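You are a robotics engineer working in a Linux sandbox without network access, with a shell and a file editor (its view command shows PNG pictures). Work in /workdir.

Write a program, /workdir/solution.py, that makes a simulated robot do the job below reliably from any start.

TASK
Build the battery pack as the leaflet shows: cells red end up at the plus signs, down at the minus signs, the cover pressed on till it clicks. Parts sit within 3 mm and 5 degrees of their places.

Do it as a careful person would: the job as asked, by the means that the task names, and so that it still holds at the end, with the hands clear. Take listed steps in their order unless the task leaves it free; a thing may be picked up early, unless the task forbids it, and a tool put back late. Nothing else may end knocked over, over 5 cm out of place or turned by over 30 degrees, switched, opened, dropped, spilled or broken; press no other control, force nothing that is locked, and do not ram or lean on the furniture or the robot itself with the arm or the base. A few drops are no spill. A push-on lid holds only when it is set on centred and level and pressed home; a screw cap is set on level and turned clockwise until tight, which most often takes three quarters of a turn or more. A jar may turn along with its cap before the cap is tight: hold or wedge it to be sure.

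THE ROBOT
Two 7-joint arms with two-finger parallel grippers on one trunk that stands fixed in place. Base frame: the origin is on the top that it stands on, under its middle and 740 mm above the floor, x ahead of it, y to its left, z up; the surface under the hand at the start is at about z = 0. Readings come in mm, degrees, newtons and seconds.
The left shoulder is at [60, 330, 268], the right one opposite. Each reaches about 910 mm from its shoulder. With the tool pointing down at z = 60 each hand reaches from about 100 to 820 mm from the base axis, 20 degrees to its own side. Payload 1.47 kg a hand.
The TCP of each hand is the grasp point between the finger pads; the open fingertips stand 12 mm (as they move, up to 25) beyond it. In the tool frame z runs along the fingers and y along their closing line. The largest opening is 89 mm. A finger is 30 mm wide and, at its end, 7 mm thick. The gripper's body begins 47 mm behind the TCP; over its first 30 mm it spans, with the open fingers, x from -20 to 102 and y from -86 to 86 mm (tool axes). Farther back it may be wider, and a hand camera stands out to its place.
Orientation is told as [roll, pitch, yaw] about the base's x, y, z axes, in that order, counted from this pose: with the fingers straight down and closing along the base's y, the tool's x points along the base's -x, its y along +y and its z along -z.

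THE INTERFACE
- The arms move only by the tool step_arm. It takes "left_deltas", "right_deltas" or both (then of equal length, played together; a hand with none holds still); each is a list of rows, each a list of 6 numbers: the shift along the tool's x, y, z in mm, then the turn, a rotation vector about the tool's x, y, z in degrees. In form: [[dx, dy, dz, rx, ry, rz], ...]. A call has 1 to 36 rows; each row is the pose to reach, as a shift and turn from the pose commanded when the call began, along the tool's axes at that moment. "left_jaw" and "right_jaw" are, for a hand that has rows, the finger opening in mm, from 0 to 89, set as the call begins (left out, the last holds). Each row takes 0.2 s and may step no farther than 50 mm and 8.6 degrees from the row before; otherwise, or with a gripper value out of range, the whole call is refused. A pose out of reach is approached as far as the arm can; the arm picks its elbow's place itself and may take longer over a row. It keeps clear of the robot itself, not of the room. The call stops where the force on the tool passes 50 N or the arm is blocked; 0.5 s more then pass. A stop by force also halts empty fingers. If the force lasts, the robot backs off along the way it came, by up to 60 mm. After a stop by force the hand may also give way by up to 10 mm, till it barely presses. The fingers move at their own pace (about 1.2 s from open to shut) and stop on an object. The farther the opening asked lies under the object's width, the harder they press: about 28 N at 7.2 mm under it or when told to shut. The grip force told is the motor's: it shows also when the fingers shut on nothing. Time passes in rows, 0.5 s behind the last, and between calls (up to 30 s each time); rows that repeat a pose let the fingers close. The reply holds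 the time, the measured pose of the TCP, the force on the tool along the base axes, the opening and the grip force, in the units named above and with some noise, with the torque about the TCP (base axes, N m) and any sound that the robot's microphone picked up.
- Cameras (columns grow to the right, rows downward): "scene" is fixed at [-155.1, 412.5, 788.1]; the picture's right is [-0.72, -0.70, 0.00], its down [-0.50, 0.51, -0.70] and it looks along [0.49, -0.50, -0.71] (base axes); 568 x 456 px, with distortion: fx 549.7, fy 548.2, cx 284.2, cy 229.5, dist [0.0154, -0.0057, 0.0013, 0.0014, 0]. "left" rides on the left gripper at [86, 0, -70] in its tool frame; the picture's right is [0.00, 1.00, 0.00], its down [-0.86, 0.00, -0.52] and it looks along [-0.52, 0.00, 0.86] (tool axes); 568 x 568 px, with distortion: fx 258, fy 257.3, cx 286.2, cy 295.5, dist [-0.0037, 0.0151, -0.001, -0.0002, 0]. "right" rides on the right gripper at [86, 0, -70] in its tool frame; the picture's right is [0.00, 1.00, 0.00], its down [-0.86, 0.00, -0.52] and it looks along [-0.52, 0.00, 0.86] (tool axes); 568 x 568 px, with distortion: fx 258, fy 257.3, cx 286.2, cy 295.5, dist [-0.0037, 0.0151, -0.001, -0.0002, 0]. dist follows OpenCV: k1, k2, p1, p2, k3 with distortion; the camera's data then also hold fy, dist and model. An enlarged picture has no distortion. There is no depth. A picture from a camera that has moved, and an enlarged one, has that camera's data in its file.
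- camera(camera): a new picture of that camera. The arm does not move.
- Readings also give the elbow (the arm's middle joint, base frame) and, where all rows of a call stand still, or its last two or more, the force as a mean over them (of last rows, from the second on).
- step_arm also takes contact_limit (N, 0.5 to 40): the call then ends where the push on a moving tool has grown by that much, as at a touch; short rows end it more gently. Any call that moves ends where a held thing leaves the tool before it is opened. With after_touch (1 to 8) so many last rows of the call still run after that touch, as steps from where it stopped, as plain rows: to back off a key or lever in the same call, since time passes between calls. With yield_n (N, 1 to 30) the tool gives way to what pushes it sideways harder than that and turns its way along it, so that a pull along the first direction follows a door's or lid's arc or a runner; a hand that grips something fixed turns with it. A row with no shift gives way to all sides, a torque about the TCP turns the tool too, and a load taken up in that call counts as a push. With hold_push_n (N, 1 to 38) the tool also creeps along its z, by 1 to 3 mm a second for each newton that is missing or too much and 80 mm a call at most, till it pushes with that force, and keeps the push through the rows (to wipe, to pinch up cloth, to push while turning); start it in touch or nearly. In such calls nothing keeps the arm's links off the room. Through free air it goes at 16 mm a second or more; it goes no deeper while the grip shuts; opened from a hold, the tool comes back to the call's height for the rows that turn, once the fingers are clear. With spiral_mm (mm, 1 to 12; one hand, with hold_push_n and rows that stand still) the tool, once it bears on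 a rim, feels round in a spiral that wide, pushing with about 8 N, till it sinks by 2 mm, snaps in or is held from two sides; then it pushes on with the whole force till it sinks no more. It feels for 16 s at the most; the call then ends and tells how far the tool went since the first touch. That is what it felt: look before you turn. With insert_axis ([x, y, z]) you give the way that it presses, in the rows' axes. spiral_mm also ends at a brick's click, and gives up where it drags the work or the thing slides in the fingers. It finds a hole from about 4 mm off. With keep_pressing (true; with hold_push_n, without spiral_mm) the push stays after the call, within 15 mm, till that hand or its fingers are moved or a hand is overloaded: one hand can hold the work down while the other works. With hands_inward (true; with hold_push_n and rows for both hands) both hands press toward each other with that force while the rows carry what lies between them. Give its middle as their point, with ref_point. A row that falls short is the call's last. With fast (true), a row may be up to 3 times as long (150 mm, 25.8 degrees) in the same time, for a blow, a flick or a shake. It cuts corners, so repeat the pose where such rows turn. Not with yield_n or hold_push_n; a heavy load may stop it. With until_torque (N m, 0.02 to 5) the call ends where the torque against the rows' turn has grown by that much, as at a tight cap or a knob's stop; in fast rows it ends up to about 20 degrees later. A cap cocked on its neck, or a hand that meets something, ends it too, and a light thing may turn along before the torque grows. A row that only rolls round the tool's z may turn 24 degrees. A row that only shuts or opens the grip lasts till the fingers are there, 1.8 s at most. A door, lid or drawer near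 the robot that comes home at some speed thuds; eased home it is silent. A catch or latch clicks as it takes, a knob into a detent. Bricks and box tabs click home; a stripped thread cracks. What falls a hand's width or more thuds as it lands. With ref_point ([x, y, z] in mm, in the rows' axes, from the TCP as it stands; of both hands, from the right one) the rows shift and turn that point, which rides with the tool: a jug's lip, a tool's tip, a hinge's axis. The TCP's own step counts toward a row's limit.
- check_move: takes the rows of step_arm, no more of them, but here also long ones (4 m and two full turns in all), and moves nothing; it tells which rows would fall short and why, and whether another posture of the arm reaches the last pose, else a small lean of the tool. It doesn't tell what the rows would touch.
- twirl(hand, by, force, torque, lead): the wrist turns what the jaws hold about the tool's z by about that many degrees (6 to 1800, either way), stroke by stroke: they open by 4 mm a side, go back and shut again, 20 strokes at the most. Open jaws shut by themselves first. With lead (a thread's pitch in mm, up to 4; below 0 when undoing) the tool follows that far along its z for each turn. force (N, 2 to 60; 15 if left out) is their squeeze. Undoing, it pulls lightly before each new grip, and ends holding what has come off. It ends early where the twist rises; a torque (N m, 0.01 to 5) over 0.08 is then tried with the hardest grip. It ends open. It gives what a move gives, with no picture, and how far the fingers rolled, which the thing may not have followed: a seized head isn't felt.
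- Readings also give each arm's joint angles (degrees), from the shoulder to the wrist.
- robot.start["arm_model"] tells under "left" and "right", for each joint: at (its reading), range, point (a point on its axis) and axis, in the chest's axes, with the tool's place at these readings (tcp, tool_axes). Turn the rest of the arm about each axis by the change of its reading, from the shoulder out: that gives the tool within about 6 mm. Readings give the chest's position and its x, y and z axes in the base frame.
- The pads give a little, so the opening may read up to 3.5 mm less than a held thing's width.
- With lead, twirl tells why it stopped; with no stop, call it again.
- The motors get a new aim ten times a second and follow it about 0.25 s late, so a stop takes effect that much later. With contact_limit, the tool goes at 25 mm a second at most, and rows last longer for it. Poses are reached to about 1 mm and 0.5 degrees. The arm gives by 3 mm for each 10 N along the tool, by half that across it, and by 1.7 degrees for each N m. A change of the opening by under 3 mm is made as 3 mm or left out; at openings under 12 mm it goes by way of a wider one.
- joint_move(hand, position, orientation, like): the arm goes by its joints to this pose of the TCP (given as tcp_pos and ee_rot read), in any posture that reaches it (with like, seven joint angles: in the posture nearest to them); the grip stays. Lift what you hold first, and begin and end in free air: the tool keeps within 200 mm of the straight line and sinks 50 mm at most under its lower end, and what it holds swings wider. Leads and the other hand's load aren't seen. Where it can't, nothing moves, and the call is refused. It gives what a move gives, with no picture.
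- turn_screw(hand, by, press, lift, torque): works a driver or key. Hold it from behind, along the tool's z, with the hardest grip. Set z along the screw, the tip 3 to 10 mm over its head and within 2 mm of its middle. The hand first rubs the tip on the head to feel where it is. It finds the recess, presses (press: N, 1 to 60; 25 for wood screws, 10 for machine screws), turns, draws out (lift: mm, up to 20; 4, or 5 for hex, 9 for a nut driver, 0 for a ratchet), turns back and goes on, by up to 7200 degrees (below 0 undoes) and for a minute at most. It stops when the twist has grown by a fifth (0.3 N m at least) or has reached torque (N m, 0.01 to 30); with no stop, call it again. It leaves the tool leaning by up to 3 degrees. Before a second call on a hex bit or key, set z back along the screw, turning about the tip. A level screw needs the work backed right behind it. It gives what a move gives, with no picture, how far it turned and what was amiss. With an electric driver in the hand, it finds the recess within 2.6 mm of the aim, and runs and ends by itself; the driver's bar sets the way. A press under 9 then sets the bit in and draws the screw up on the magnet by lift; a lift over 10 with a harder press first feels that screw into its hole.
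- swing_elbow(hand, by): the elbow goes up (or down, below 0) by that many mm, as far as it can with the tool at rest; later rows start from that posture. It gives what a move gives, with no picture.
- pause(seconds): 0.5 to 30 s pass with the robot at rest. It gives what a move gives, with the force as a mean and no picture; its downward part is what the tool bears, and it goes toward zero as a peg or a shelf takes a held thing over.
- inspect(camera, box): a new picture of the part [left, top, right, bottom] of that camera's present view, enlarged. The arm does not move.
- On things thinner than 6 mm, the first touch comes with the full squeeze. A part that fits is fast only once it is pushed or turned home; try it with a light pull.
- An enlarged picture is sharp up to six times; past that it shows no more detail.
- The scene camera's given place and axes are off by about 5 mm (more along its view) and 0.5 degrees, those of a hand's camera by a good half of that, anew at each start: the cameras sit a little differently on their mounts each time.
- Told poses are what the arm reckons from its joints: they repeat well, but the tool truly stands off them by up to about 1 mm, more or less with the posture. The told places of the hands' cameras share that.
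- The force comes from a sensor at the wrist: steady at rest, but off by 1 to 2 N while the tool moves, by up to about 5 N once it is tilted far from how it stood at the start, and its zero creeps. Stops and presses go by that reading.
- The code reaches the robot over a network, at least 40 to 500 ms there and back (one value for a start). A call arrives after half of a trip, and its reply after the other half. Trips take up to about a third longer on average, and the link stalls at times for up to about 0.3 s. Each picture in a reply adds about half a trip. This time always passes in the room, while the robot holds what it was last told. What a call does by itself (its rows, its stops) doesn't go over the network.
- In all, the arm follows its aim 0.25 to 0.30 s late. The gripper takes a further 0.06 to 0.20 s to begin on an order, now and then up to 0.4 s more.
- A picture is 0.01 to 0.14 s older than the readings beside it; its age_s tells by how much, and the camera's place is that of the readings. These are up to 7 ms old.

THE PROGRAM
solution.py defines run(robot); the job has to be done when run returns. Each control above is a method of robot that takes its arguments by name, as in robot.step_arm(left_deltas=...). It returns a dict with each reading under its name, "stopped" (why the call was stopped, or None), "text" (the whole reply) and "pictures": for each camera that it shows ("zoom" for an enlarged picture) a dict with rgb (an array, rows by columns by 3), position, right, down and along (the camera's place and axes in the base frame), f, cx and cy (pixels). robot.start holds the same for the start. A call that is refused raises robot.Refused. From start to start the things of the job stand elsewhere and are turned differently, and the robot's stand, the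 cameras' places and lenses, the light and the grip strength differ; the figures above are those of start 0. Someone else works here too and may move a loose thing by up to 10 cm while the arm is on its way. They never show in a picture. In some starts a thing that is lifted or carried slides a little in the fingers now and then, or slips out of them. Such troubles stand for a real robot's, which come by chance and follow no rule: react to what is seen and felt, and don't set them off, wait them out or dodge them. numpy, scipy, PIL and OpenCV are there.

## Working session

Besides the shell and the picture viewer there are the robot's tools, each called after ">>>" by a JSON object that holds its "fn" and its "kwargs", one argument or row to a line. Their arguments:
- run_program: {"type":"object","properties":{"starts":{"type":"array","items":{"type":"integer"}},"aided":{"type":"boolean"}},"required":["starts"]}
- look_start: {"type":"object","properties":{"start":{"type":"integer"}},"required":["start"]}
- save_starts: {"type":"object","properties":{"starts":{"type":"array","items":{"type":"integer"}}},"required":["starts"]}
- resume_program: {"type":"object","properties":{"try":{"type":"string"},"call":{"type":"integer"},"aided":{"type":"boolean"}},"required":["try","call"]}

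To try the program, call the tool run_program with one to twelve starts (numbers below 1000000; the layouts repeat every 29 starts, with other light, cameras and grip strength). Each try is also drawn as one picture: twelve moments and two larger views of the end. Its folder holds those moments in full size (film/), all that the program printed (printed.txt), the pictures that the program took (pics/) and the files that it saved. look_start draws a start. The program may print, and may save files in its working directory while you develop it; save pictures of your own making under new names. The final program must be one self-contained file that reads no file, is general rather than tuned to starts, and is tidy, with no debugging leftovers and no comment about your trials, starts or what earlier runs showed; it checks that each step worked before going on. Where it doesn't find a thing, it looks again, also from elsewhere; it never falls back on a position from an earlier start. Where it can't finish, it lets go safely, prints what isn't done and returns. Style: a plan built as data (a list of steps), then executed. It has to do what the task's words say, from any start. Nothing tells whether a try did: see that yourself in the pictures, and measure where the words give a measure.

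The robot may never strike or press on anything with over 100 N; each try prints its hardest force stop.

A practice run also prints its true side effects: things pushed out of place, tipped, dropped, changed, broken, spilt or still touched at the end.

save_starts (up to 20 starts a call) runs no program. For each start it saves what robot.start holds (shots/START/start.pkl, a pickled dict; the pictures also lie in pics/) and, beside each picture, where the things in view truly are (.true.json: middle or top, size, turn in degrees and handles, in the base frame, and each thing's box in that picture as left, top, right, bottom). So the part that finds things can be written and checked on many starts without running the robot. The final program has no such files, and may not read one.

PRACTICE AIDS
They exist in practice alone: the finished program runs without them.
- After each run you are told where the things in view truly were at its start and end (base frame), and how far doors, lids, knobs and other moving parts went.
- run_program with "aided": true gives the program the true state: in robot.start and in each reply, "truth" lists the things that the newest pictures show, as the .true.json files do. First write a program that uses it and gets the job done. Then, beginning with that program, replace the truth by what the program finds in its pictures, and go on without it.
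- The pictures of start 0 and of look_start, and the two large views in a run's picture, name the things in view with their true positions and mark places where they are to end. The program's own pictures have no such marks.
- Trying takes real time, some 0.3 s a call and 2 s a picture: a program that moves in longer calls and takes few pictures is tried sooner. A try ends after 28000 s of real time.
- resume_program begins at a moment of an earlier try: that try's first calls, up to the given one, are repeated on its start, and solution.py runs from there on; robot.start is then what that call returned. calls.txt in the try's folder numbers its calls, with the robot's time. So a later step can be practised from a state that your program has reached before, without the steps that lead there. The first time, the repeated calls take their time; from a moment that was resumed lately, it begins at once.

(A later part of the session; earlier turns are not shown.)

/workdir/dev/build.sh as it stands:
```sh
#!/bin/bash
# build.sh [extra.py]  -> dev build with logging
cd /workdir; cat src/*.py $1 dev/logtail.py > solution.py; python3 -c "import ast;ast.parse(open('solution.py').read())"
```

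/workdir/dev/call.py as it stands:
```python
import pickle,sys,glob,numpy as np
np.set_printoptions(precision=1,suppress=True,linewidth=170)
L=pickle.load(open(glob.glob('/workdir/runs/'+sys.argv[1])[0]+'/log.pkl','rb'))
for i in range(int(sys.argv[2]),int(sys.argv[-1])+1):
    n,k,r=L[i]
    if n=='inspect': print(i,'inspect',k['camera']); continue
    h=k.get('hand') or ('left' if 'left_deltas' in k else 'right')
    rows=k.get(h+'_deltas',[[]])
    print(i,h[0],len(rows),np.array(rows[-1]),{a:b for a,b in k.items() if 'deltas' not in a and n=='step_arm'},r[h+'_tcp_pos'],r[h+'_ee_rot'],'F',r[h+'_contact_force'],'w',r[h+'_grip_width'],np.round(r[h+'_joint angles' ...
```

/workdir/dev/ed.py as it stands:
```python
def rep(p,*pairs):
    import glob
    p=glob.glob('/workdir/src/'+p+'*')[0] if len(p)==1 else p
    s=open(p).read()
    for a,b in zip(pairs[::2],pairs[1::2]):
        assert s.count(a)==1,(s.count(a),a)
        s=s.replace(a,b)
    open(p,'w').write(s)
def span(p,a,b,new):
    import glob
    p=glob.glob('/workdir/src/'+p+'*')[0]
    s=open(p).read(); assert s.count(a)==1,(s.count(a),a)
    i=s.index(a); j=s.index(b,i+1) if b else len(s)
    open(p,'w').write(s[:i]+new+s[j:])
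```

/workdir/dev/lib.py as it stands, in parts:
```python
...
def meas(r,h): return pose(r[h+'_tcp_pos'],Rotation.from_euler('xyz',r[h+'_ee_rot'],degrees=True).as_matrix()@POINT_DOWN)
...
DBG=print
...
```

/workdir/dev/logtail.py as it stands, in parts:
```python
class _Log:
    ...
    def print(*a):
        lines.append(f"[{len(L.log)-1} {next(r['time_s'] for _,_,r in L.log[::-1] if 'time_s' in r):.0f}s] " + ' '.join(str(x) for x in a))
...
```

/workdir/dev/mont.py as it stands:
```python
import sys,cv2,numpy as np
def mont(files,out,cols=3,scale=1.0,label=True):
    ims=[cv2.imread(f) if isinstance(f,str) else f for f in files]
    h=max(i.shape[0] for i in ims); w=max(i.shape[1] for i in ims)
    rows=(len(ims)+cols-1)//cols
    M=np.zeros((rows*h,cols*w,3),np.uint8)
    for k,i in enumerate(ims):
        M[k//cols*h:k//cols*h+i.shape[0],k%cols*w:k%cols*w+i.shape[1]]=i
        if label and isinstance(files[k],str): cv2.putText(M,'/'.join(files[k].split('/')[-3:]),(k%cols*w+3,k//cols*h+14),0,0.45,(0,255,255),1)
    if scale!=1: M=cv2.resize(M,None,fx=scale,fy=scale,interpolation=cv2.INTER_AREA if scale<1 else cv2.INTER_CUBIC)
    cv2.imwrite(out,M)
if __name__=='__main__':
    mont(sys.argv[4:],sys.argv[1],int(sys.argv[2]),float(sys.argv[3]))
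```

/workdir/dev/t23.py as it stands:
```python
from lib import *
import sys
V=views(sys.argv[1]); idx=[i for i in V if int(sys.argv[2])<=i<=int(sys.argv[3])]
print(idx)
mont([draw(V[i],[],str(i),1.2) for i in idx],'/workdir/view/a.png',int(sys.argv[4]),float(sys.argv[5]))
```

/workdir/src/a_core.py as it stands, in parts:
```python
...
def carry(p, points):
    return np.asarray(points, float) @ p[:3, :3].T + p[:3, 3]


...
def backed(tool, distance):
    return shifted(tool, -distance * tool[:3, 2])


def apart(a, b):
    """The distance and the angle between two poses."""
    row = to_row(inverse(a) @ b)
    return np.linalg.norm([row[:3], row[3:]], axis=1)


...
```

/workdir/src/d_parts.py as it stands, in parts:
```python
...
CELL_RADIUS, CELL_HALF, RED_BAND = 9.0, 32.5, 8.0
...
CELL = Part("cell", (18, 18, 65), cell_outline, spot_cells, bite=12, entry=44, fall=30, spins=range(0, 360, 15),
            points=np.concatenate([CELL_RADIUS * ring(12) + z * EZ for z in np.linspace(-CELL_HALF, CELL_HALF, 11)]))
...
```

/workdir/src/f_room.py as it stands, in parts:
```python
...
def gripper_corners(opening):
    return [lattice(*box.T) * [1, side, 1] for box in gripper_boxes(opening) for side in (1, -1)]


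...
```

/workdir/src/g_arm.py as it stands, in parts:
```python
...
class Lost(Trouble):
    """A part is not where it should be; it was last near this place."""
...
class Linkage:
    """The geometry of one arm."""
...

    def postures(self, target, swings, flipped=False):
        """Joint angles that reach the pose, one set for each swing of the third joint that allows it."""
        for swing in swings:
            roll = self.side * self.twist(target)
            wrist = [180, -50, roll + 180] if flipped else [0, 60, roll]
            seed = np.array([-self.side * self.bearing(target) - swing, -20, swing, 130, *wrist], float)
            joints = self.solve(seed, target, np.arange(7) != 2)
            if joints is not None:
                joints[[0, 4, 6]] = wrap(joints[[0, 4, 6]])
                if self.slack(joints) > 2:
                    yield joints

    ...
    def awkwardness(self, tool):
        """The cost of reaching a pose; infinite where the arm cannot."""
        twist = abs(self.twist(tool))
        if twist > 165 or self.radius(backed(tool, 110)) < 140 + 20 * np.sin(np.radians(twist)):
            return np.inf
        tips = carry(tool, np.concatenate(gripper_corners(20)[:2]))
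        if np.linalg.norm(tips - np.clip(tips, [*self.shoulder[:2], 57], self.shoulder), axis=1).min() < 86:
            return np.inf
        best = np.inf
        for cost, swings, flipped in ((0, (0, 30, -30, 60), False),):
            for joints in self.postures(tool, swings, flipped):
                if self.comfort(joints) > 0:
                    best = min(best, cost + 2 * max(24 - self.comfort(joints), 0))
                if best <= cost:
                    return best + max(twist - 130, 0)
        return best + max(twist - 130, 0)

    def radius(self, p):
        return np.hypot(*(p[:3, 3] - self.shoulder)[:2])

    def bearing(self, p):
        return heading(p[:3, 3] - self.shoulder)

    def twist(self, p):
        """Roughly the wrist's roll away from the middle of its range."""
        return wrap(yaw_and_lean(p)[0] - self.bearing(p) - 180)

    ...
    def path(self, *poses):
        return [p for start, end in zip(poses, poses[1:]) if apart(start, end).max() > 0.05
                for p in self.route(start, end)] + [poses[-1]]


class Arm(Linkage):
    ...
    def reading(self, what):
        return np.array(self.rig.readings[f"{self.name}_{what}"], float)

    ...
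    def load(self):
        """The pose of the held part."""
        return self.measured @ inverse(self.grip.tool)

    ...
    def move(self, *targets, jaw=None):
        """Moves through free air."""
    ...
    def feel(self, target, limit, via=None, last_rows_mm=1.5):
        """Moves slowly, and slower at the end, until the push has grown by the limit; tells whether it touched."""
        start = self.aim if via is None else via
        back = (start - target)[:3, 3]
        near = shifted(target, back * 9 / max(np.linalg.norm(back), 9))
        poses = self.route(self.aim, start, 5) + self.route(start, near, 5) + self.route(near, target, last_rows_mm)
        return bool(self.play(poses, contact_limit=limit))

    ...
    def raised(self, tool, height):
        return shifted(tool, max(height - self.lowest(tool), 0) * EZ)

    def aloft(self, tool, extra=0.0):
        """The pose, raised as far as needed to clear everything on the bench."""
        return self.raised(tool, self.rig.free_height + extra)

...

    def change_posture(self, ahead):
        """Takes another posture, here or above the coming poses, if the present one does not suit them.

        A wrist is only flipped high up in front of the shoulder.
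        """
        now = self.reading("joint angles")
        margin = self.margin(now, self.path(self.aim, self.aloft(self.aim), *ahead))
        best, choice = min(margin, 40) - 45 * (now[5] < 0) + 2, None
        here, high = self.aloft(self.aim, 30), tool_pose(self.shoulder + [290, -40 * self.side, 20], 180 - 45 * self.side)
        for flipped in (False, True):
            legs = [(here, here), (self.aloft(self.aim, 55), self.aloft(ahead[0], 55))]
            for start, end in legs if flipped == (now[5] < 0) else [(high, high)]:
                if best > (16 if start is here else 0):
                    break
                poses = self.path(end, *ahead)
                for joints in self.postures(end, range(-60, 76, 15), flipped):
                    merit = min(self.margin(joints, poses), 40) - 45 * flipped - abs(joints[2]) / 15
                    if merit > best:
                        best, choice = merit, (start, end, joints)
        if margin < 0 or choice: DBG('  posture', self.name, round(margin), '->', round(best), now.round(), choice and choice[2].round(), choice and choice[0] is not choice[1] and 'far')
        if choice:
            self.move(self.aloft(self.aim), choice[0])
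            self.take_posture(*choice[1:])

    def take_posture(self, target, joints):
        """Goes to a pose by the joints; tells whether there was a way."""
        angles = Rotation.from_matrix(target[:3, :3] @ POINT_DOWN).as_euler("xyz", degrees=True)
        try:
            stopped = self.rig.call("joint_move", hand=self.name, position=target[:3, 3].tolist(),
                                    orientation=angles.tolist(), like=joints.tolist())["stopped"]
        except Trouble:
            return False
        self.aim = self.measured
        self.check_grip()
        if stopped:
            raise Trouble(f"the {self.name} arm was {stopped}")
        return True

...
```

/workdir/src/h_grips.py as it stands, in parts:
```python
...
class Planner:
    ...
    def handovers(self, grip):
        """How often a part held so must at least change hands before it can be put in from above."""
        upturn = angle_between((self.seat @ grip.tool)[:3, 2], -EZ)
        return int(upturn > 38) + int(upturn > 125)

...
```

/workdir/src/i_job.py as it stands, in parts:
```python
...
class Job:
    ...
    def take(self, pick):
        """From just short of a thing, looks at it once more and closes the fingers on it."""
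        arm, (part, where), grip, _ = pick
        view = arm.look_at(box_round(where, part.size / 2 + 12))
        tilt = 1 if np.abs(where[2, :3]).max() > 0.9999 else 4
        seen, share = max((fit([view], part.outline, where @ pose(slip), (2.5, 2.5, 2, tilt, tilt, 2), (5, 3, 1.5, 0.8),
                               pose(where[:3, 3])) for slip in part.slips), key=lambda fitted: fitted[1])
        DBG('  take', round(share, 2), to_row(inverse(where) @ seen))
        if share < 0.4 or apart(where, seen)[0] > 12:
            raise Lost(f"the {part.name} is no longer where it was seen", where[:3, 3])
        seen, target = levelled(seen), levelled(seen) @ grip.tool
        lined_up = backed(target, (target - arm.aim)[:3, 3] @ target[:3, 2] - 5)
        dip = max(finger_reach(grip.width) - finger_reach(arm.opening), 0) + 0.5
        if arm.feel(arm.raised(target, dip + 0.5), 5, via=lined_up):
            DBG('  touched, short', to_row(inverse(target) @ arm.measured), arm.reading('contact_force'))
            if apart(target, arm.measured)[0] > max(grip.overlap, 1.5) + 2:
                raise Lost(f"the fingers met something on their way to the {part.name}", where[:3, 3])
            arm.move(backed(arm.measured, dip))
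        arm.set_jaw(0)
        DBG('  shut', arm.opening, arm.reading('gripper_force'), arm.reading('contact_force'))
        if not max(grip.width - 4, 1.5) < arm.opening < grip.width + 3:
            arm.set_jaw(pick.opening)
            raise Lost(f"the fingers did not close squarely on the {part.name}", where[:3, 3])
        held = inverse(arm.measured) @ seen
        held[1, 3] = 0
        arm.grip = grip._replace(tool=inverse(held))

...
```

```bash
cd /workdir && grep -v '   fit\|   cell' runs/019_start130/log.txt | awk -F'[][ ]' '$2>=185 && $2<=235' | cut -c1-190; grep -h 'pick.*\[15[0-9]\.' runs/01[1-7]*/log.txt | cut -c1-170; cd dev; python3 call.py 019_start130 192 200 | cut -c1-250
```

```text
[185 374s]   sits 1.0 [ 0.04 -0.15  0.17 -0.08  0.06  0.  ]
[185 374s] Done: cell, red end down, in bore 7.
[185 374s] Trying again: the fingers had no room round the cell.
[191 381s] survey [152.34 342.34  32.22] False
[191 381s]   pick 348 left [153.22 342.16  33.39] tool [172.37 342.1   72.05] 180.0 -0.0 -30.0 -0.0 open 34.0
[191 381s]   posture left -19 -> 39 [ -29.  -39.    7.  148.    5.   70. -116.] [  -3.  -40.  -15.  148.  -10.   71. -101.] False
[195 393s]   take 1.0 [ 0.65 -0.51  0.27  0.    1.01  0.01]
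[197 398s]   shut 18.4 28.1 [ 0.2 -0.6  0.2]
[200 407s]   in hand 0.96 [ 0.7   0.55 -0.05 -0.12 -0.91  0.05]
[200 407s]   handover -90.0 -0.0 -60.0 0.0 | 270.0 -0.0 59.0 0.0
[200 407s]   posture right -7 -> 38 [ -3. -39.  14. 143.   9.  76. -85.] [-26. -45.  30. 142.  21.  80. -98.] False
[205 415s]   take 0.96 [ 0.01 -0.68  0.44 -0.07 -1.7  -0.03]
[207 420s]   shut 18.4 28.1 [-3.  -1.8  1.4]
[211 430s]   posture right -27 -> 1 [  -4.  -30.   30.  158.   91.   64. -123.] [  14.  -27.   15.  158.   88.   56. -122.] False
[216 440s]   in hand 0.84 [-0.41  0.16 -0.57 -0.   -0.46 -0.12]
[216 440s]   handover 90.0 -0.0 -45.0 -0.0 | 90.0 -0.0 44.0 0.0
[219 445s]   take 0.9 [ 1.22 -0.85 -0.66  0.07  0.27 -0.04]
[221 450s]   shut 18.4 27.5 [ 1.2 -0.6  0. ]
[227 462s]   track 0.83 [ 0.53  0.26  0.24 -0.   -0.   -0.01]
[229 465s]   in hand 0.8 [ 0.22  0.52 -0.46  0.14 -0.15  0.  ]
[230 470s]   insert [0. 0.] [ 0.17 -0.25 13.79] rel 13.4 [ 0.4 -0.5 -0.3]
[233 472s]   sits 1.0 [-0.21  0.32 -0.46  0.12  0.11  0.  ]
[233 472s] Done: cell, red end down, in bore 8.
[233 472s]   pick 0 left [392.35 386.32  36.19] tool [392.31 386.27  74.22] 90.0 -0.0 -0.0 -0.0 open 20.0
[235 476s]   take 1.0 [ 0.43 -0.01  0.21  0.05  0.53  0.2 ]
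[69 150s]   pick 51 left [153.64 342.24  33.47] tool [157.56 341.2   80.87] 165.0 0.0 -30.0 -0.0 open 34.0
[83 174s]   pick 65 left [153.82 342.05  33.77] tool [157.33 343.97  81.18] 210.0 -0.0 -30.0 -0.0 open 34.0
[95 199s]   pick 72 left [154.2  342.05  34.24] tool [158.25 341.97  81.64] 180.0 -0.0 -30.0 0.0 open 34.0
[107 223s]   pick 78 left [153.77 342.23  33.66] tool [157.73 343.18  81.06] 195.0 -0.0 -30.0 0.0 open 34.0
[119 248s]   pick 127 left [154.22 342.08  34.08] tool [158.11 340.96  81.49] 165.0 -0.0 -30.0 0.0 open 34.0
[131 271s]   pick 140 left [154.19 342.19  34.17] tool [157.7  344.08  81.58] 210.0 -0.0 -30.0 -0.0 open 34.0
[145 299s]   pick 153 left [154.26 342.17  34.22] tool [158.3  342.08  81.62] 180.0 -0.0 -30.0 -0.0 open 34.0
[190 400s]   pick 348 left [153.44 341.98  33.1 ] tool [172.68 342.    71.71] 180.0 0.0 -30.0 -0.0 open 34.0
[331 628s]   pick 19 left [165.49  13.22  20.12] tool [159.37  13.08  41.8 ] 49.0 -12.0 -5.0 0.0 open 60.0
[241 432s]   pick 348 left [153.49 341.28  33.01] tool [172.72 341.26  71.63] 180.0 -0.0 -30.0 -0.0 open 34.0
[514 951s]   pick 12 left [156.03  -3.44  32.87] tool [152.81  -5.16  48.91] 40.0 -3.0 0.0 -0.0 open 74.0
[81 145s]   pick 30 left [145.7  127.15  32.42] tool [152.96 134.35  76.38] 45.0 0.0 15.0 -0.0 open 34.0
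192 l 1 [0. 0. 0. 0. 0. 0.] {} [325.2, 432.0, 240.2] [0.0, 0.0, 89.9] F [0.1, -0.7, 0.1] w 88.7 [ -29  -39    7  148    5   70 -116] 
193 l 1 [] {} [324.9, 432.2, 239.7] [-0.2, -0.1, 89.9] F [0.0, -0.5, 0.1] w 88.7 [  -2  -40  -16  148  -11   71 -101] 
194 l 17 [ 90.6 138.9 142.8 -23.7 -23.6 -87.8] {'left_jaw': 34.0} [186.2, 341.9, 97.3] [0.0, -30.2, 179.8] F [-0.1, -0.6, 0.1] w 33.7 [-20 -32  19 168   7  74 -10] 
195 inspect left
196 l 12 [ 0.6  0.4 27.7 -0.1  0.1 -0. ] {'contact_limit': 5} [172.8, 341.2, 73.0] [0.0, -30.2, -179.7] F [0.1, -0.5, 0.1] w 33.7 [-20 -31  20 172   8  68 -10] 
197 l 1 [0. 0. 0. 0. 0. 0.] {'left_jaw': 0.0} [172.9, 341.2, 73.1] [0.0, -30.2, -179.7] F [0.2, -0.6, 0.2] w 18.4 [-20 -31  20 172   8  68 -10] 
198 l 6 [-11.   0. -19.   0.   0.   0.] {'contact_limit': 12} [172.4, 341.4, 94.8] [0.0, -30.2, -179.7] F [-0.3, -0.5, -0.3] w 18.4 [-19 -36  18 170   8  75 -11] 
199 l 18 [  53.6  305.8 -198.8  -64.2  -23.7  -64.3] {} [319.0, 36.5, 240.1] [-0.9, -60.4, -89.1] F [0.0, -0.5, -0.3] w 18.4 [-14 -36  34 158  89  73  60] 
200 inspect left
```

```bash
cd /workdir/dev && export OMP_NUM_THREADS=1; python3 t23.py 019_start130 186 220 4 0.5
```

```text
[187, 189, 191, 195, 200, 205, 216, 219]
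```

View /workdir/view/a.png

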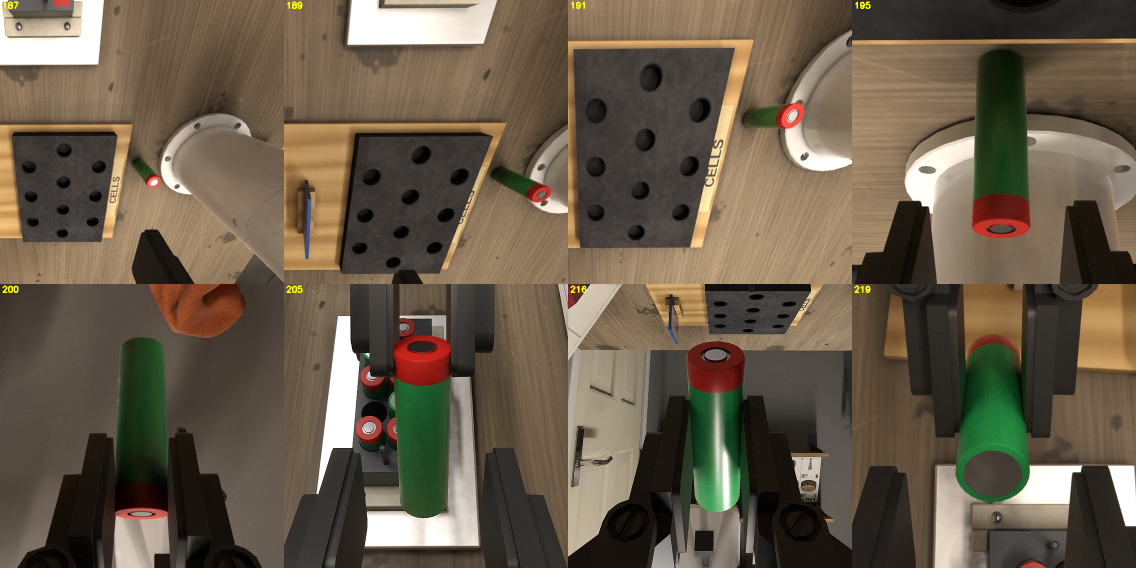

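```bash
cd /workdir/dev && cat > t51.py <<'EOF'
import pickle,glob,numpy as np
for d in sorted(glob.glob('/workdir/runs/01[5-9]*')):
    try: L=pickle.load(open(d+'/log.pkl','rb'))
    except Exception: continue
    o=[]
    for h in ('left','right'):
        J=np.array([r[h+'_joint angles'] for n,k,r in L]); 
        for i in np.nonzero((J[1:,5]<0)&(J[:-1,5]>=0))[0]+1: o.append(f'{h[0]}{i}:{L[i][0]}')
        if J[0,5]<0: o.append('START'+h)
        m=J[J[:,5]>0]; 
        if m[:,5].min()<20: o.append(f'{h[0]} min6={m[:,5].min():.0f}')
        if m[:,3].max()>174: o.append(f'{h[0]} max4={m[:,3].max():.0f}')
    if o: print(d.split('/')[-1],*o)
print(np.array(L[0][2]['arm_model']['left']['range']))
EOF
python3 t51.py; grep -h 'pick.*open \(81\|72\)' ../runs/01[5-9]*/log.txt | cut -c1-140 | head; grep -c 'fell short' ../runs/01[5-9]*/log.txt | grep -v ':0'
```

```text
[110 218s]   pick 232 left [420.33  -3.75  11.62] tool [430.33  -3.68  24.39] 180.0 0.0 0.0 -0.0 open 81.0
[194 405s]   pick 236 left [421.25  -2.37   9.87] tool [431.27  -3.04  22.6 ] 180.0 -3.0 -0.0 -0.0 open 81.0
[204 427s]   pick 532 left [420.91  -2.63   9.49] tool [430.91  -2.61  22.26] 180.0 -0.0 -0.0 0.0 open 81.0
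[189 308s]   pick 206 left [406.57 131.22  17.97] tool [406.57 131.23  30.74] 146.0 0.0 -0.0 -0.0 open 81.0
[106 178s]   pick 209 left [404.89 200.74  17.85] tool [404.89 200.74  30.62] 180.0 0.0 0.0 -0.0 open 81.0
[513 1121s]   pick 202 right [ -24.97 -136.03    2.41] tool [ -25.61 -135.62   15.16] 238.0 3.0 -0.0 -0.0 open 81.0
[136 311s]   pick 267 left [176.9  279.49   8.86] tool [176.91 278.27  23.98] 90.0 -0.0 -30.0 -0.0 open 81.0
../runs/016_start31/log.txt:3
../runs/018_start66/log.txt:4
../runs/018_start67/log.txt:1
../runs/019_start123/log.txt:2
../runs/019_start132/log.txt:2Traceback (most recent call last):
  File "/workdir/dev/t51.py", line 7, in <module>
    J=np.array([r[h+'_joint angles'] for n,k,r in L]);
                ~^^^^^^^^^^^^^^^^^^^
KeyError: 'left_joint angles'
```

```bash
cd /workdir/dev && sed -i "s/^    o=\[\]/    o=[]; L=[e for e in L if 'left_joint angles' in e[2] and 'right_joint angles' in e[2]]/" t51.py && python3 t51.py; grep -h -B3 'fell short' ../runs/016_start31/log.txt ../runs/018_start66/log.txt | cut -c1-170 | head -40
```

```text
015_start14 l max4=180 r max4=175
015_start15 l max4=178 r max4=178
015_start18 r max4=179
015_start19 l min6=19 l max4=175 r70:joint_move
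015_start22 r max4=174
015_start28 l max4=176 r max4=179
015_start3 l max4=179 r max4=177
015_start4 l max4=181
015_start5 l max4=180 r max4=177
015_start6 l max4=180 r max4=179
015_start7 l max4=179
015_start9 l max4=179 r max4=178
016_start29 l max4=176 r max4=174
016_start30 l min6=16 l max4=177 r max4=175
016_start31 l min6=16 r max4=175
016_start37 l min6=16 l max4=177 r max4=177
016_start38 l max4=178 r max4=176
016_start39 l min6=6 l max4=175 r max4=176
016_start40 l max4=178
016_start41 l max4=178
016_start42 l max4=179 r min6=13 r max4=175
016_start43 l221:joint_move l224:step_arm l min6=10 l max4=176 r max4=175
016_start49 l max4=178 r max4=176
016_start54 l min6=14 r max4=175
017_start100 l max4=178 r max4=176
017_start104 r min6=8 r max4=174
017_start107 l max4=178 r max4=176
017_start108 l max4=179 r max4=176
017_start110 r max4=175
017_start111 l max4=177
017_start113 r max4=174
017_start114 l max4=178 r max4=177
017_start95 l max4=175 r max4=176
017_start97 l max4=180 r max4=175
017_start98 l max4=178
017_start99 l max4=178
018_start58 l max4=176 r max4=174
018_start59 l min6=16 l max4=176 r max4=176
018_start60 r max4=176
018_start62 l min6=18 l max4=178 r min6=18 r max4=175
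018_start63 l max4=178 r min6=15 r max4=177
018_start64 l max4=178
018_start66 l max4=176 r max4=176
018_start67 l max4=178 r max4=176
018_start68 l max4=178 r max4=175
018_start69 l max4=178
019_start116 l max4=175 r max4=174
019_start119 l max4=179 r max4=176
019_start123 l73:joint_move l max4=174
019_start126 l max4=178
019_start130 l max4=176
019_start131 l max4=178 r max4=175
019_start132 l74:joint_move l100:joint_move l max4=178
019_start134 r max4=176
019_start135 l min6=19 l max4=175
019_start138 r max4=174
019_start140 l max4=177
019_start144 l max4=176 r max4=176
[[-175.  175.]
 [-116.  118.]
 [-175.  175.]
 [  -3.  181.]
 [-175.  175.]
 [ -95.  178.]
 [-175.  175.]]
[391 743s]   sits 0.0 [-0. -0.  0.  0. -0. -0.]
[393 747s]   sits 0.0 [-0. -0.  0.  0. -0. -0.]
[398 754s]   posture left -1000 -> -998 [ 56.  50.  35.  46. -26.  90. -10.] None None
[399 757s] Trying again: the left arm fell short of its aim.
--
[403 762s]   sits 0.0 [-0. -0.  0.  0. -0. -0.]
[405 766s]   sits 0.0 [-0. -0.  0.  0. -0. -0.]
[410 773s]   posture left -1000 -> -998 [ 56.  50.  33.  46. -25.  89. -11.] None None
[411 775s] Trying again: the left arm fell short of its aim.
--
[415 782s]   sits 0.0 [-0. -0.  0.  0. -0. -0.]
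[418 786s]   posture left 10 -> 23 [ 36.  19.  30.  94. -10.  70. -22.] [ 14.  28.  60.  92. -25.  74. -12.] False
[422 792s]   posture left -1000 -> -998 [ 52.  53.  46.  45. -35.  92.  -7.] None None
[423 794s] Trying again: the left arm fell short of its aim.
--
[268 468s]   sits 1.0 [-0.02  0.4   0.45 -0.14 -0.05  0.04]
[268 468s] Done: circuit board in its slot.
[268 468s]   drag left [342.01 -48.82  85.93] 180.0 0.0 0.0 0.0 [-30.     0.08   0.  ]
[271 479s] Trying again: the left arm fell short of its aim.
[271 479s]   drag left [342.01 -48.82  85.93] 180.0 0.0 0.0 0.0 [30.   -0.08  0.  ]
[275 487s] Trying again: the left arm fell short of its aim.
--
[276 490s]   ! None stopped in row 3 (left hand): the held thing left the tool; the commanded pose is now the measured one
[276 490s] Trying again: the left arm was stopped in row 3 (left hand): the held thing left the tool; the commanded pose is now the measured one.
[276 490s]   drag left [342.01 -48.82  85.93] 90.0 0.0 0.0 0.0 [ -0.08 -30.     0.  ]
[278 498s] Trying again: the left arm fell short of its aim.
[278 498s]   drag left [342.01 -48.82  85.93] 180.0 0.0 0.0 0.0 [-30.     0.08   0.  ]
[282 508s] Trying again: the left arm fell short of its aim.
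```

```bash
cd /workdir && cp -r src src_bak3 && cd dev && cat ed.py && cat > e8.py <<'EOF'
from ed import *
rep('g', '''    def postures(self, target, swings, flipped=False):''', '''    def postures(self, target, swings):''',
'''            roll = self.side * self.twist(target)
            wrist = [180, -50, roll + 180] if flipped else [0, 60, roll]
            seed = np.array([-self.side * self.bearing(target) - swing, -20, swing, 130, *wrist], float)
''', '''            slew, roll = -self.side * self.bearing(target), self.side * self.twist(target)
            seed = np.array([slew - swing, -20, swing, 130, 0, 60, roll], float)
''')
span('g', '''        tips = carry(tool, np.concatenate(gripper_corners(20)[:2]))''', '''    def radius(self, p):''', '''        tips = carry(tool, np.concatenate(gripper_corners(20)[:2]))
        off_column = np.linalg.norm(tips - np.clip(tips, [*self.shoulder[:2], 57], self.shoulder), axis=1).min()
        if off_column < 83:
            return np.inf
        comfort = 0.0
        for joints in self.postures(tool, (0, 30, -30, 60)):
            comfort = min(max(comfort, self.comfort(joints)), 24)
            if comfort == 24:
                break
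        return 2 * (24 - comfort) + max(twist - 130, 0) + 20 * max(86 - off_column, 0) if comfort else np.inf

''')
span('g', '''    def change_posture(self, ahead):''', '''    def take_posture(self, target, joints):''', '''    def change_posture(self, ahead):
        """Takes another posture, here or on the way to the coming poses, if the present one does not suit them."""
        now = self.reading("joint angles")
        margin = self.margin(now, self.path(self.aim, self.aloft(self.aim), *ahead))
        best, choice, here = min(margin, 40) + 2, None, self.aloft(self.aim, 30)
        for start, end, enough in ((here, here, 16), (self.aloft(self.aim, 55), self.aloft(ahead[0], 55), 0)):
            if best > enough:
                break
            poses = self.path(end, *ahead)
            for joints in self.postures(end, range(-60, 76, 15)):
                merit = min(self.margin(joints, poses), 40) - abs(joints[2]) / 15
                if merit > best:
                    best, choice = merit, (start, end, joints)
        if margin < 0 or choice: DBG('  posture', self.name, round(margin), '->', round(best), now.round(), choice and choice[2].round(), choice and choice[0] is not choice[1] and 'far')
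        if choice:
            self.move(self.aloft(self.aim), choice[0])
            self.take_posture(*choice[1:])

''')
rep('h', '''        return int(upturn > 38) + int(upturn > 125)''', '''        by_both_ends = self.part is CELL and grip.width > 2 * CELL_RADIUS
        return int(upturn > 38) + int(upturn > 125 or by_both_ends)''')
rep('i', '''        if arm.feel(arm.raised(target, dip + 0.5), 5, via=lined_up):
''', '''        goal = arm.raised(target, dip + 0.5)
        if arm.feel(goal, 5, via=lined_up):
''', '''            arm.move(backed(arm.measured, dip))
''', '''            arm.move(backed(arm.measured, dip))
        elif apart(goal, arm.measured)[0] > 4.5:
            raise Lost(f"the {arm.name} arm fell short of the {part.name}", where[:3, 3])
''')
EOF
python3 e8.py; sed -n '/def awkwardness/,/def bearing/p;/def change_posture/,/def set_jaw/p' ../src/g_arm.py; export OMP_NUM_THREADS=1;  python3 t50.py '019*'
```

```text
def rep(p,*pairs):
    import glob
    p=glob.glob('/workdir/src/'+p+'*')[0] if len(p)==1 else p
    s=open(p).read()
    for a,b in zip(pairs[::2],pairs[1::2]):
        assert s.count(a)==1,(s.count(a),a)
        s=s.replace(a,b)
    open(p,'w').write(s)
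def span(p,a,b,new):
    import glob
    p=glob.glob('/workdir/src/'+p+'*')[0]
    s=open(p).read(); assert s.count(a)==1,(s.count(a),a)
    i=s.index(a); j=s.index(b,i+1) if b else len(s)
    open(p,'w').write(s[:i]+new+s[j:])
    def awkwardness(self, tool):
        """The cost of reaching a pose; infinite where the arm cannot."""
        twist = abs(self.twist(tool))
        if twist > 165 or self.radius(backed(tool, 110)) < 140 + 20 * np.sin(np.radians(twist)):
            return np.inf
        tips = carry(tool, np.concatenate(gripper_corners(20)[:2]))
        off_column = np.linalg.norm(tips - np.clip(tips, [*self.shoulder[:2], 57], self.shoulder), axis=1).min()
        if off_column < 83:
            return np.inf
        comfort = 0.0
        for joints in self.postures(tool, (0, 30, -30, 60)):
            comfort = min(max(comfort, self.comfort(joints)), 24)
            if comfort == 24:
                break
        return 2 * (24 - comfort) + max(twist - 130, 0) + 20 * max(86 - off_column, 0) if comfort else np.inf

    def radius(self, p):
        return np.hypot(*(p[:3, 3] - self.shoulder)[:2])

    def bearing(self, p):
    def change_posture(self, ahead):
        """Takes another posture, here or on the way to the coming poses, if the present one does not suit them."""
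        now = self.reading("joint angles")
        margin = self.margin(now, self.path(self.aim, self.aloft(self.aim), *ahead))
        best, choice, here = min(margin, 40) + 2, None, self.aloft(self.aim, 30)
        for start, end, enough in ((here, here, 16), (self.aloft(self.aim, 55), self.aloft(ahead[0], 55), 0)):
            if best > enough:
                break
            poses = self.path(end, *ahead)
            for joints in self.postures(end, range(-60, 76, 15)):
                merit = min(self.margin(joints, poses), 40) - abs(joints[2]) / 15
                if merit > best:
                    best, choice = merit, (start, end, joints)
        if margin < 0 or choice: DBG('  posture', self.name, round(margin), '->', round(best), now.round(), choice and choice[2].round(), choice and choice[0] is not choice[1] and 'far')
        if choice:
            self.move(self.aloft(self.aim), choice[0])
            self.take_posture(*choice[1:])

    def take_posture(self, target, joints):
        """Goes to a pose by the joints; tells whether there was a way."""
        angles = Rotation.from_matrix(target[:3, :3] @ POINT_DOWN).as_euler("xyz", degrees=True)
        try:
            stopped = self.rig.call("joint_move", hand=self.name, position=target[:3, 3].tolist(),
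                                    orientation=angles.tolist(), like=joints.tolist())["stopped"]
        except Trouble:
            return False
        self.aim = self.measured
        self.check_grip()
        if stopped:
            raise Trouble(f"the {self.name} arm was {stopped}")
        return True

    def set_jaw(self, opening):
116 0 1s 
119 3 2s 157 l [316  87  16] [86  0  4] aw0
123 7 3s 155 l [355 187  17] [88 -0  3] aw0 | 240 l [194 398  11] [ 2  0 22] aw26
126 10 2s 
130 14 3s 155 l [297 241  15] [90  0  3] aw0 | 178 l [152 342  32] [180  -0 -23] aw93
131 15 1s 159 l [177 139   8] [3 0 0] aw0
132 16 3s 151 l [424 197   9] [103   0  -0] aw0 | 157 l [304 188  16] [85 -0  4] aw0 | 253 l [177 279   9] [ 0  0 30] aw27 | 254 l [182 390  11] [ 0  0 22] aw27
134 18 1s 165 l [308 -10  17] [89  0 -3] aw0
135 19 1s 169 l [295  -2   9] [87 -0 -0] aw0
138 22 2s 163 l [429 -16   9] [117   0  -0] aw0 | 160 l [336  -2   8] [91 -0  7] aw0
140 24 2s 
144 28 2s 219 l [170 191   9] [-3 -0 15] aw15
```

```bash
cd /workdir/dev && export OMP_NUM_THREADS=1; cat > t52.py <<'EOF'
from lib import *
L=pickle.load(open('/workdir/runs/013_start14/log.pkl','rb'))
lk=Linkage(L[0][2],'left',1)
for i,(n,k,r) in enumerate(L):
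    if n=='step_arm' and 'left_deltas' in k and r['left_tcp_pos'][0]<175:
        t=meas(r,'left'); o=[]
        for op in (20,r['left_grip_width']):
            tips=carry(t,np.concatenate(gripper_corners(op)[:2]))
            o.append(np.linalg.norm(tips-np.clip(tips,[*lk.shoulder[:2],57],lk.shoulder),axis=1).min().round(1))
        print(i,r['left_tcp_pos'],r['left_ee_rot'],r['left_grip_width'],*o,round(r['left_joint angles'][3]))
EOF
python3 t52.py | head -30
```

```text
72 [171.5, 337.7, 105.4] [0.0, -30.1, 165.1] 34.0 82.3 81.2 170
74 [171.6, 337.7, 105.5] [0.0, -30.0, 165.1] 34.0 82.4 81.3 170
75 [171.6, 337.7, 105.5] [0.0, -30.0, 165.1] 0.0 82.4 85.7 170
76 [171.6, 337.7, 105.4] [0.0, -30.0, 165.1] 34.0 82.4 81.3 170
77 [171.6, 337.7, 136.8] [0.0, -30.0, 165.2] 34.0 82.4 81.4 167
84 [170.0, 350.8, 105.3] [-0.1, -29.7, -149.9] 34.0 82.4 81.3 170
86 [170.1, 350.8, 105.4] [-0.1, -29.7, -149.9] 34.0 82.5 81.4 170
87 [170.1, 350.8, 105.4] [-0.1, -29.7, -149.9] 0.0 82.5 85.9 170
88 [170.1, 350.8, 105.3] [-0.1, -29.7, -149.9] 34.0 82.5 81.4 170
89 [169.1, 350.4, 136.8] [0.0, -29.7, -149.9] 34.0 81.5 80.3 167
96 [171.5, 341.4, 106.2] [-0.3, -30.1, -179.9] 33.6 85.9 86.2 170
98 [169.6, 340.2, 99.4] [-0.3, -30.1, -179.9] 33.6 83.9 84.4 170
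99 [169.7, 340.2, 99.5] [-0.3, -30.0, -179.9] 0.0 84.1 84.6 170
100 [169.7, 340.2, 99.4] [-0.3, -30.0, -179.9] 34.0 84.1 84.6 170
101 [168.6, 340.6, 137.2] [-0.3, -30.0, -179.9] 34.0 83.0 83.5 167
108 [170.9, 346.9, 105.9] [0.0, -30.1, -165.1] 34.5 85.9 86.3 170
110 [168.9, 343.8, 98.7] [0.0, -30.1, -165.1] 34.5 83.2 83.5 171
111 [169.0, 343.9, 98.8] [0.0, -30.1, -165.1] 0.0 83.3 84.0 170
112 [169.0, 343.9, 98.8] [0.0, -30.1, -165.1] 34.0 83.3 83.6 171
113 [168.1, 343.9, 137.5] [0.1, -30.1, -165.1] 34.0 82.4 82.7 167
120 [170.9, 338.3, 106.0] [-0.4, -30.1, 165.1] 33.6 81.6 80.5 170
122 [170.8, 338.4, 104.8] [-0.4, -30.0, 165.0] 33.6 81.5 80.4 171
123 [170.9, 338.4, 104.8] [-0.4, -30.0, 165.1] 0.0 81.6 85.1 171
124 [170.9, 338.4, 104.8] [-0.4, -30.0, 165.1] 34.0 81.6 80.5 171
125 [171.0, 337.9, 137.2] [-0.4, -30.0, 165.1] 34.0 81.8 80.7 167
132 [169.5, 350.9, 105.4] [-0.4, -30.0, -150.0] 34.5 81.9 80.9 170
134 [169.6, 351.0, 105.5] [-0.4, -30.0, -150.0] 34.5 82.1 81.0 170
135 [169.6, 351.0, 105.5] [-0.1, -30.4, -150.2] 0.0 82.0 85.3 170
136 [169.6, 351.0, 105.4] [-0.1, -30.4, -150.2] 34.0 82.0 81.0 170
137 [169.7, 350.6, 136.7] [0.0, -30.1, -150.2] 34.0 82.0 81.0 167
```

```bash
cd /workdir/dev && export OMP_NUM_THREADS=1; python3 - <<'EOF'
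from ed import *
rep('g','if off_column < 83:','if off_column < 84:','20 * max(86 - off_column, 0)','100 * max(86 - off_column, 0)')
EOF
python3 t50.py '019_start130' '016_start43'; cd ..; dev/build.sh; python3 -c "
for l in (7,16,28,14,15): print(l,[l+29*k for k in (5,6,7)])"
```

```text
43 14 3s 158 l [297 240  16] [91  0  5] aw0 | 260 l [153 342  33] [180  -0 -23] aw171
130 14 10s 155 l [297 241  15] [90  0  3] aw0 | 300 l [269 461  46] [90  0  0] aw0 | 381 l [152 342  32] [195  -0 -30] aw16
7 [152, 181, 210]
16 [161, 190, 219]
28 [173, 202, 231]
14 [159, 188, 217]
15 [160, 189, 218]
```

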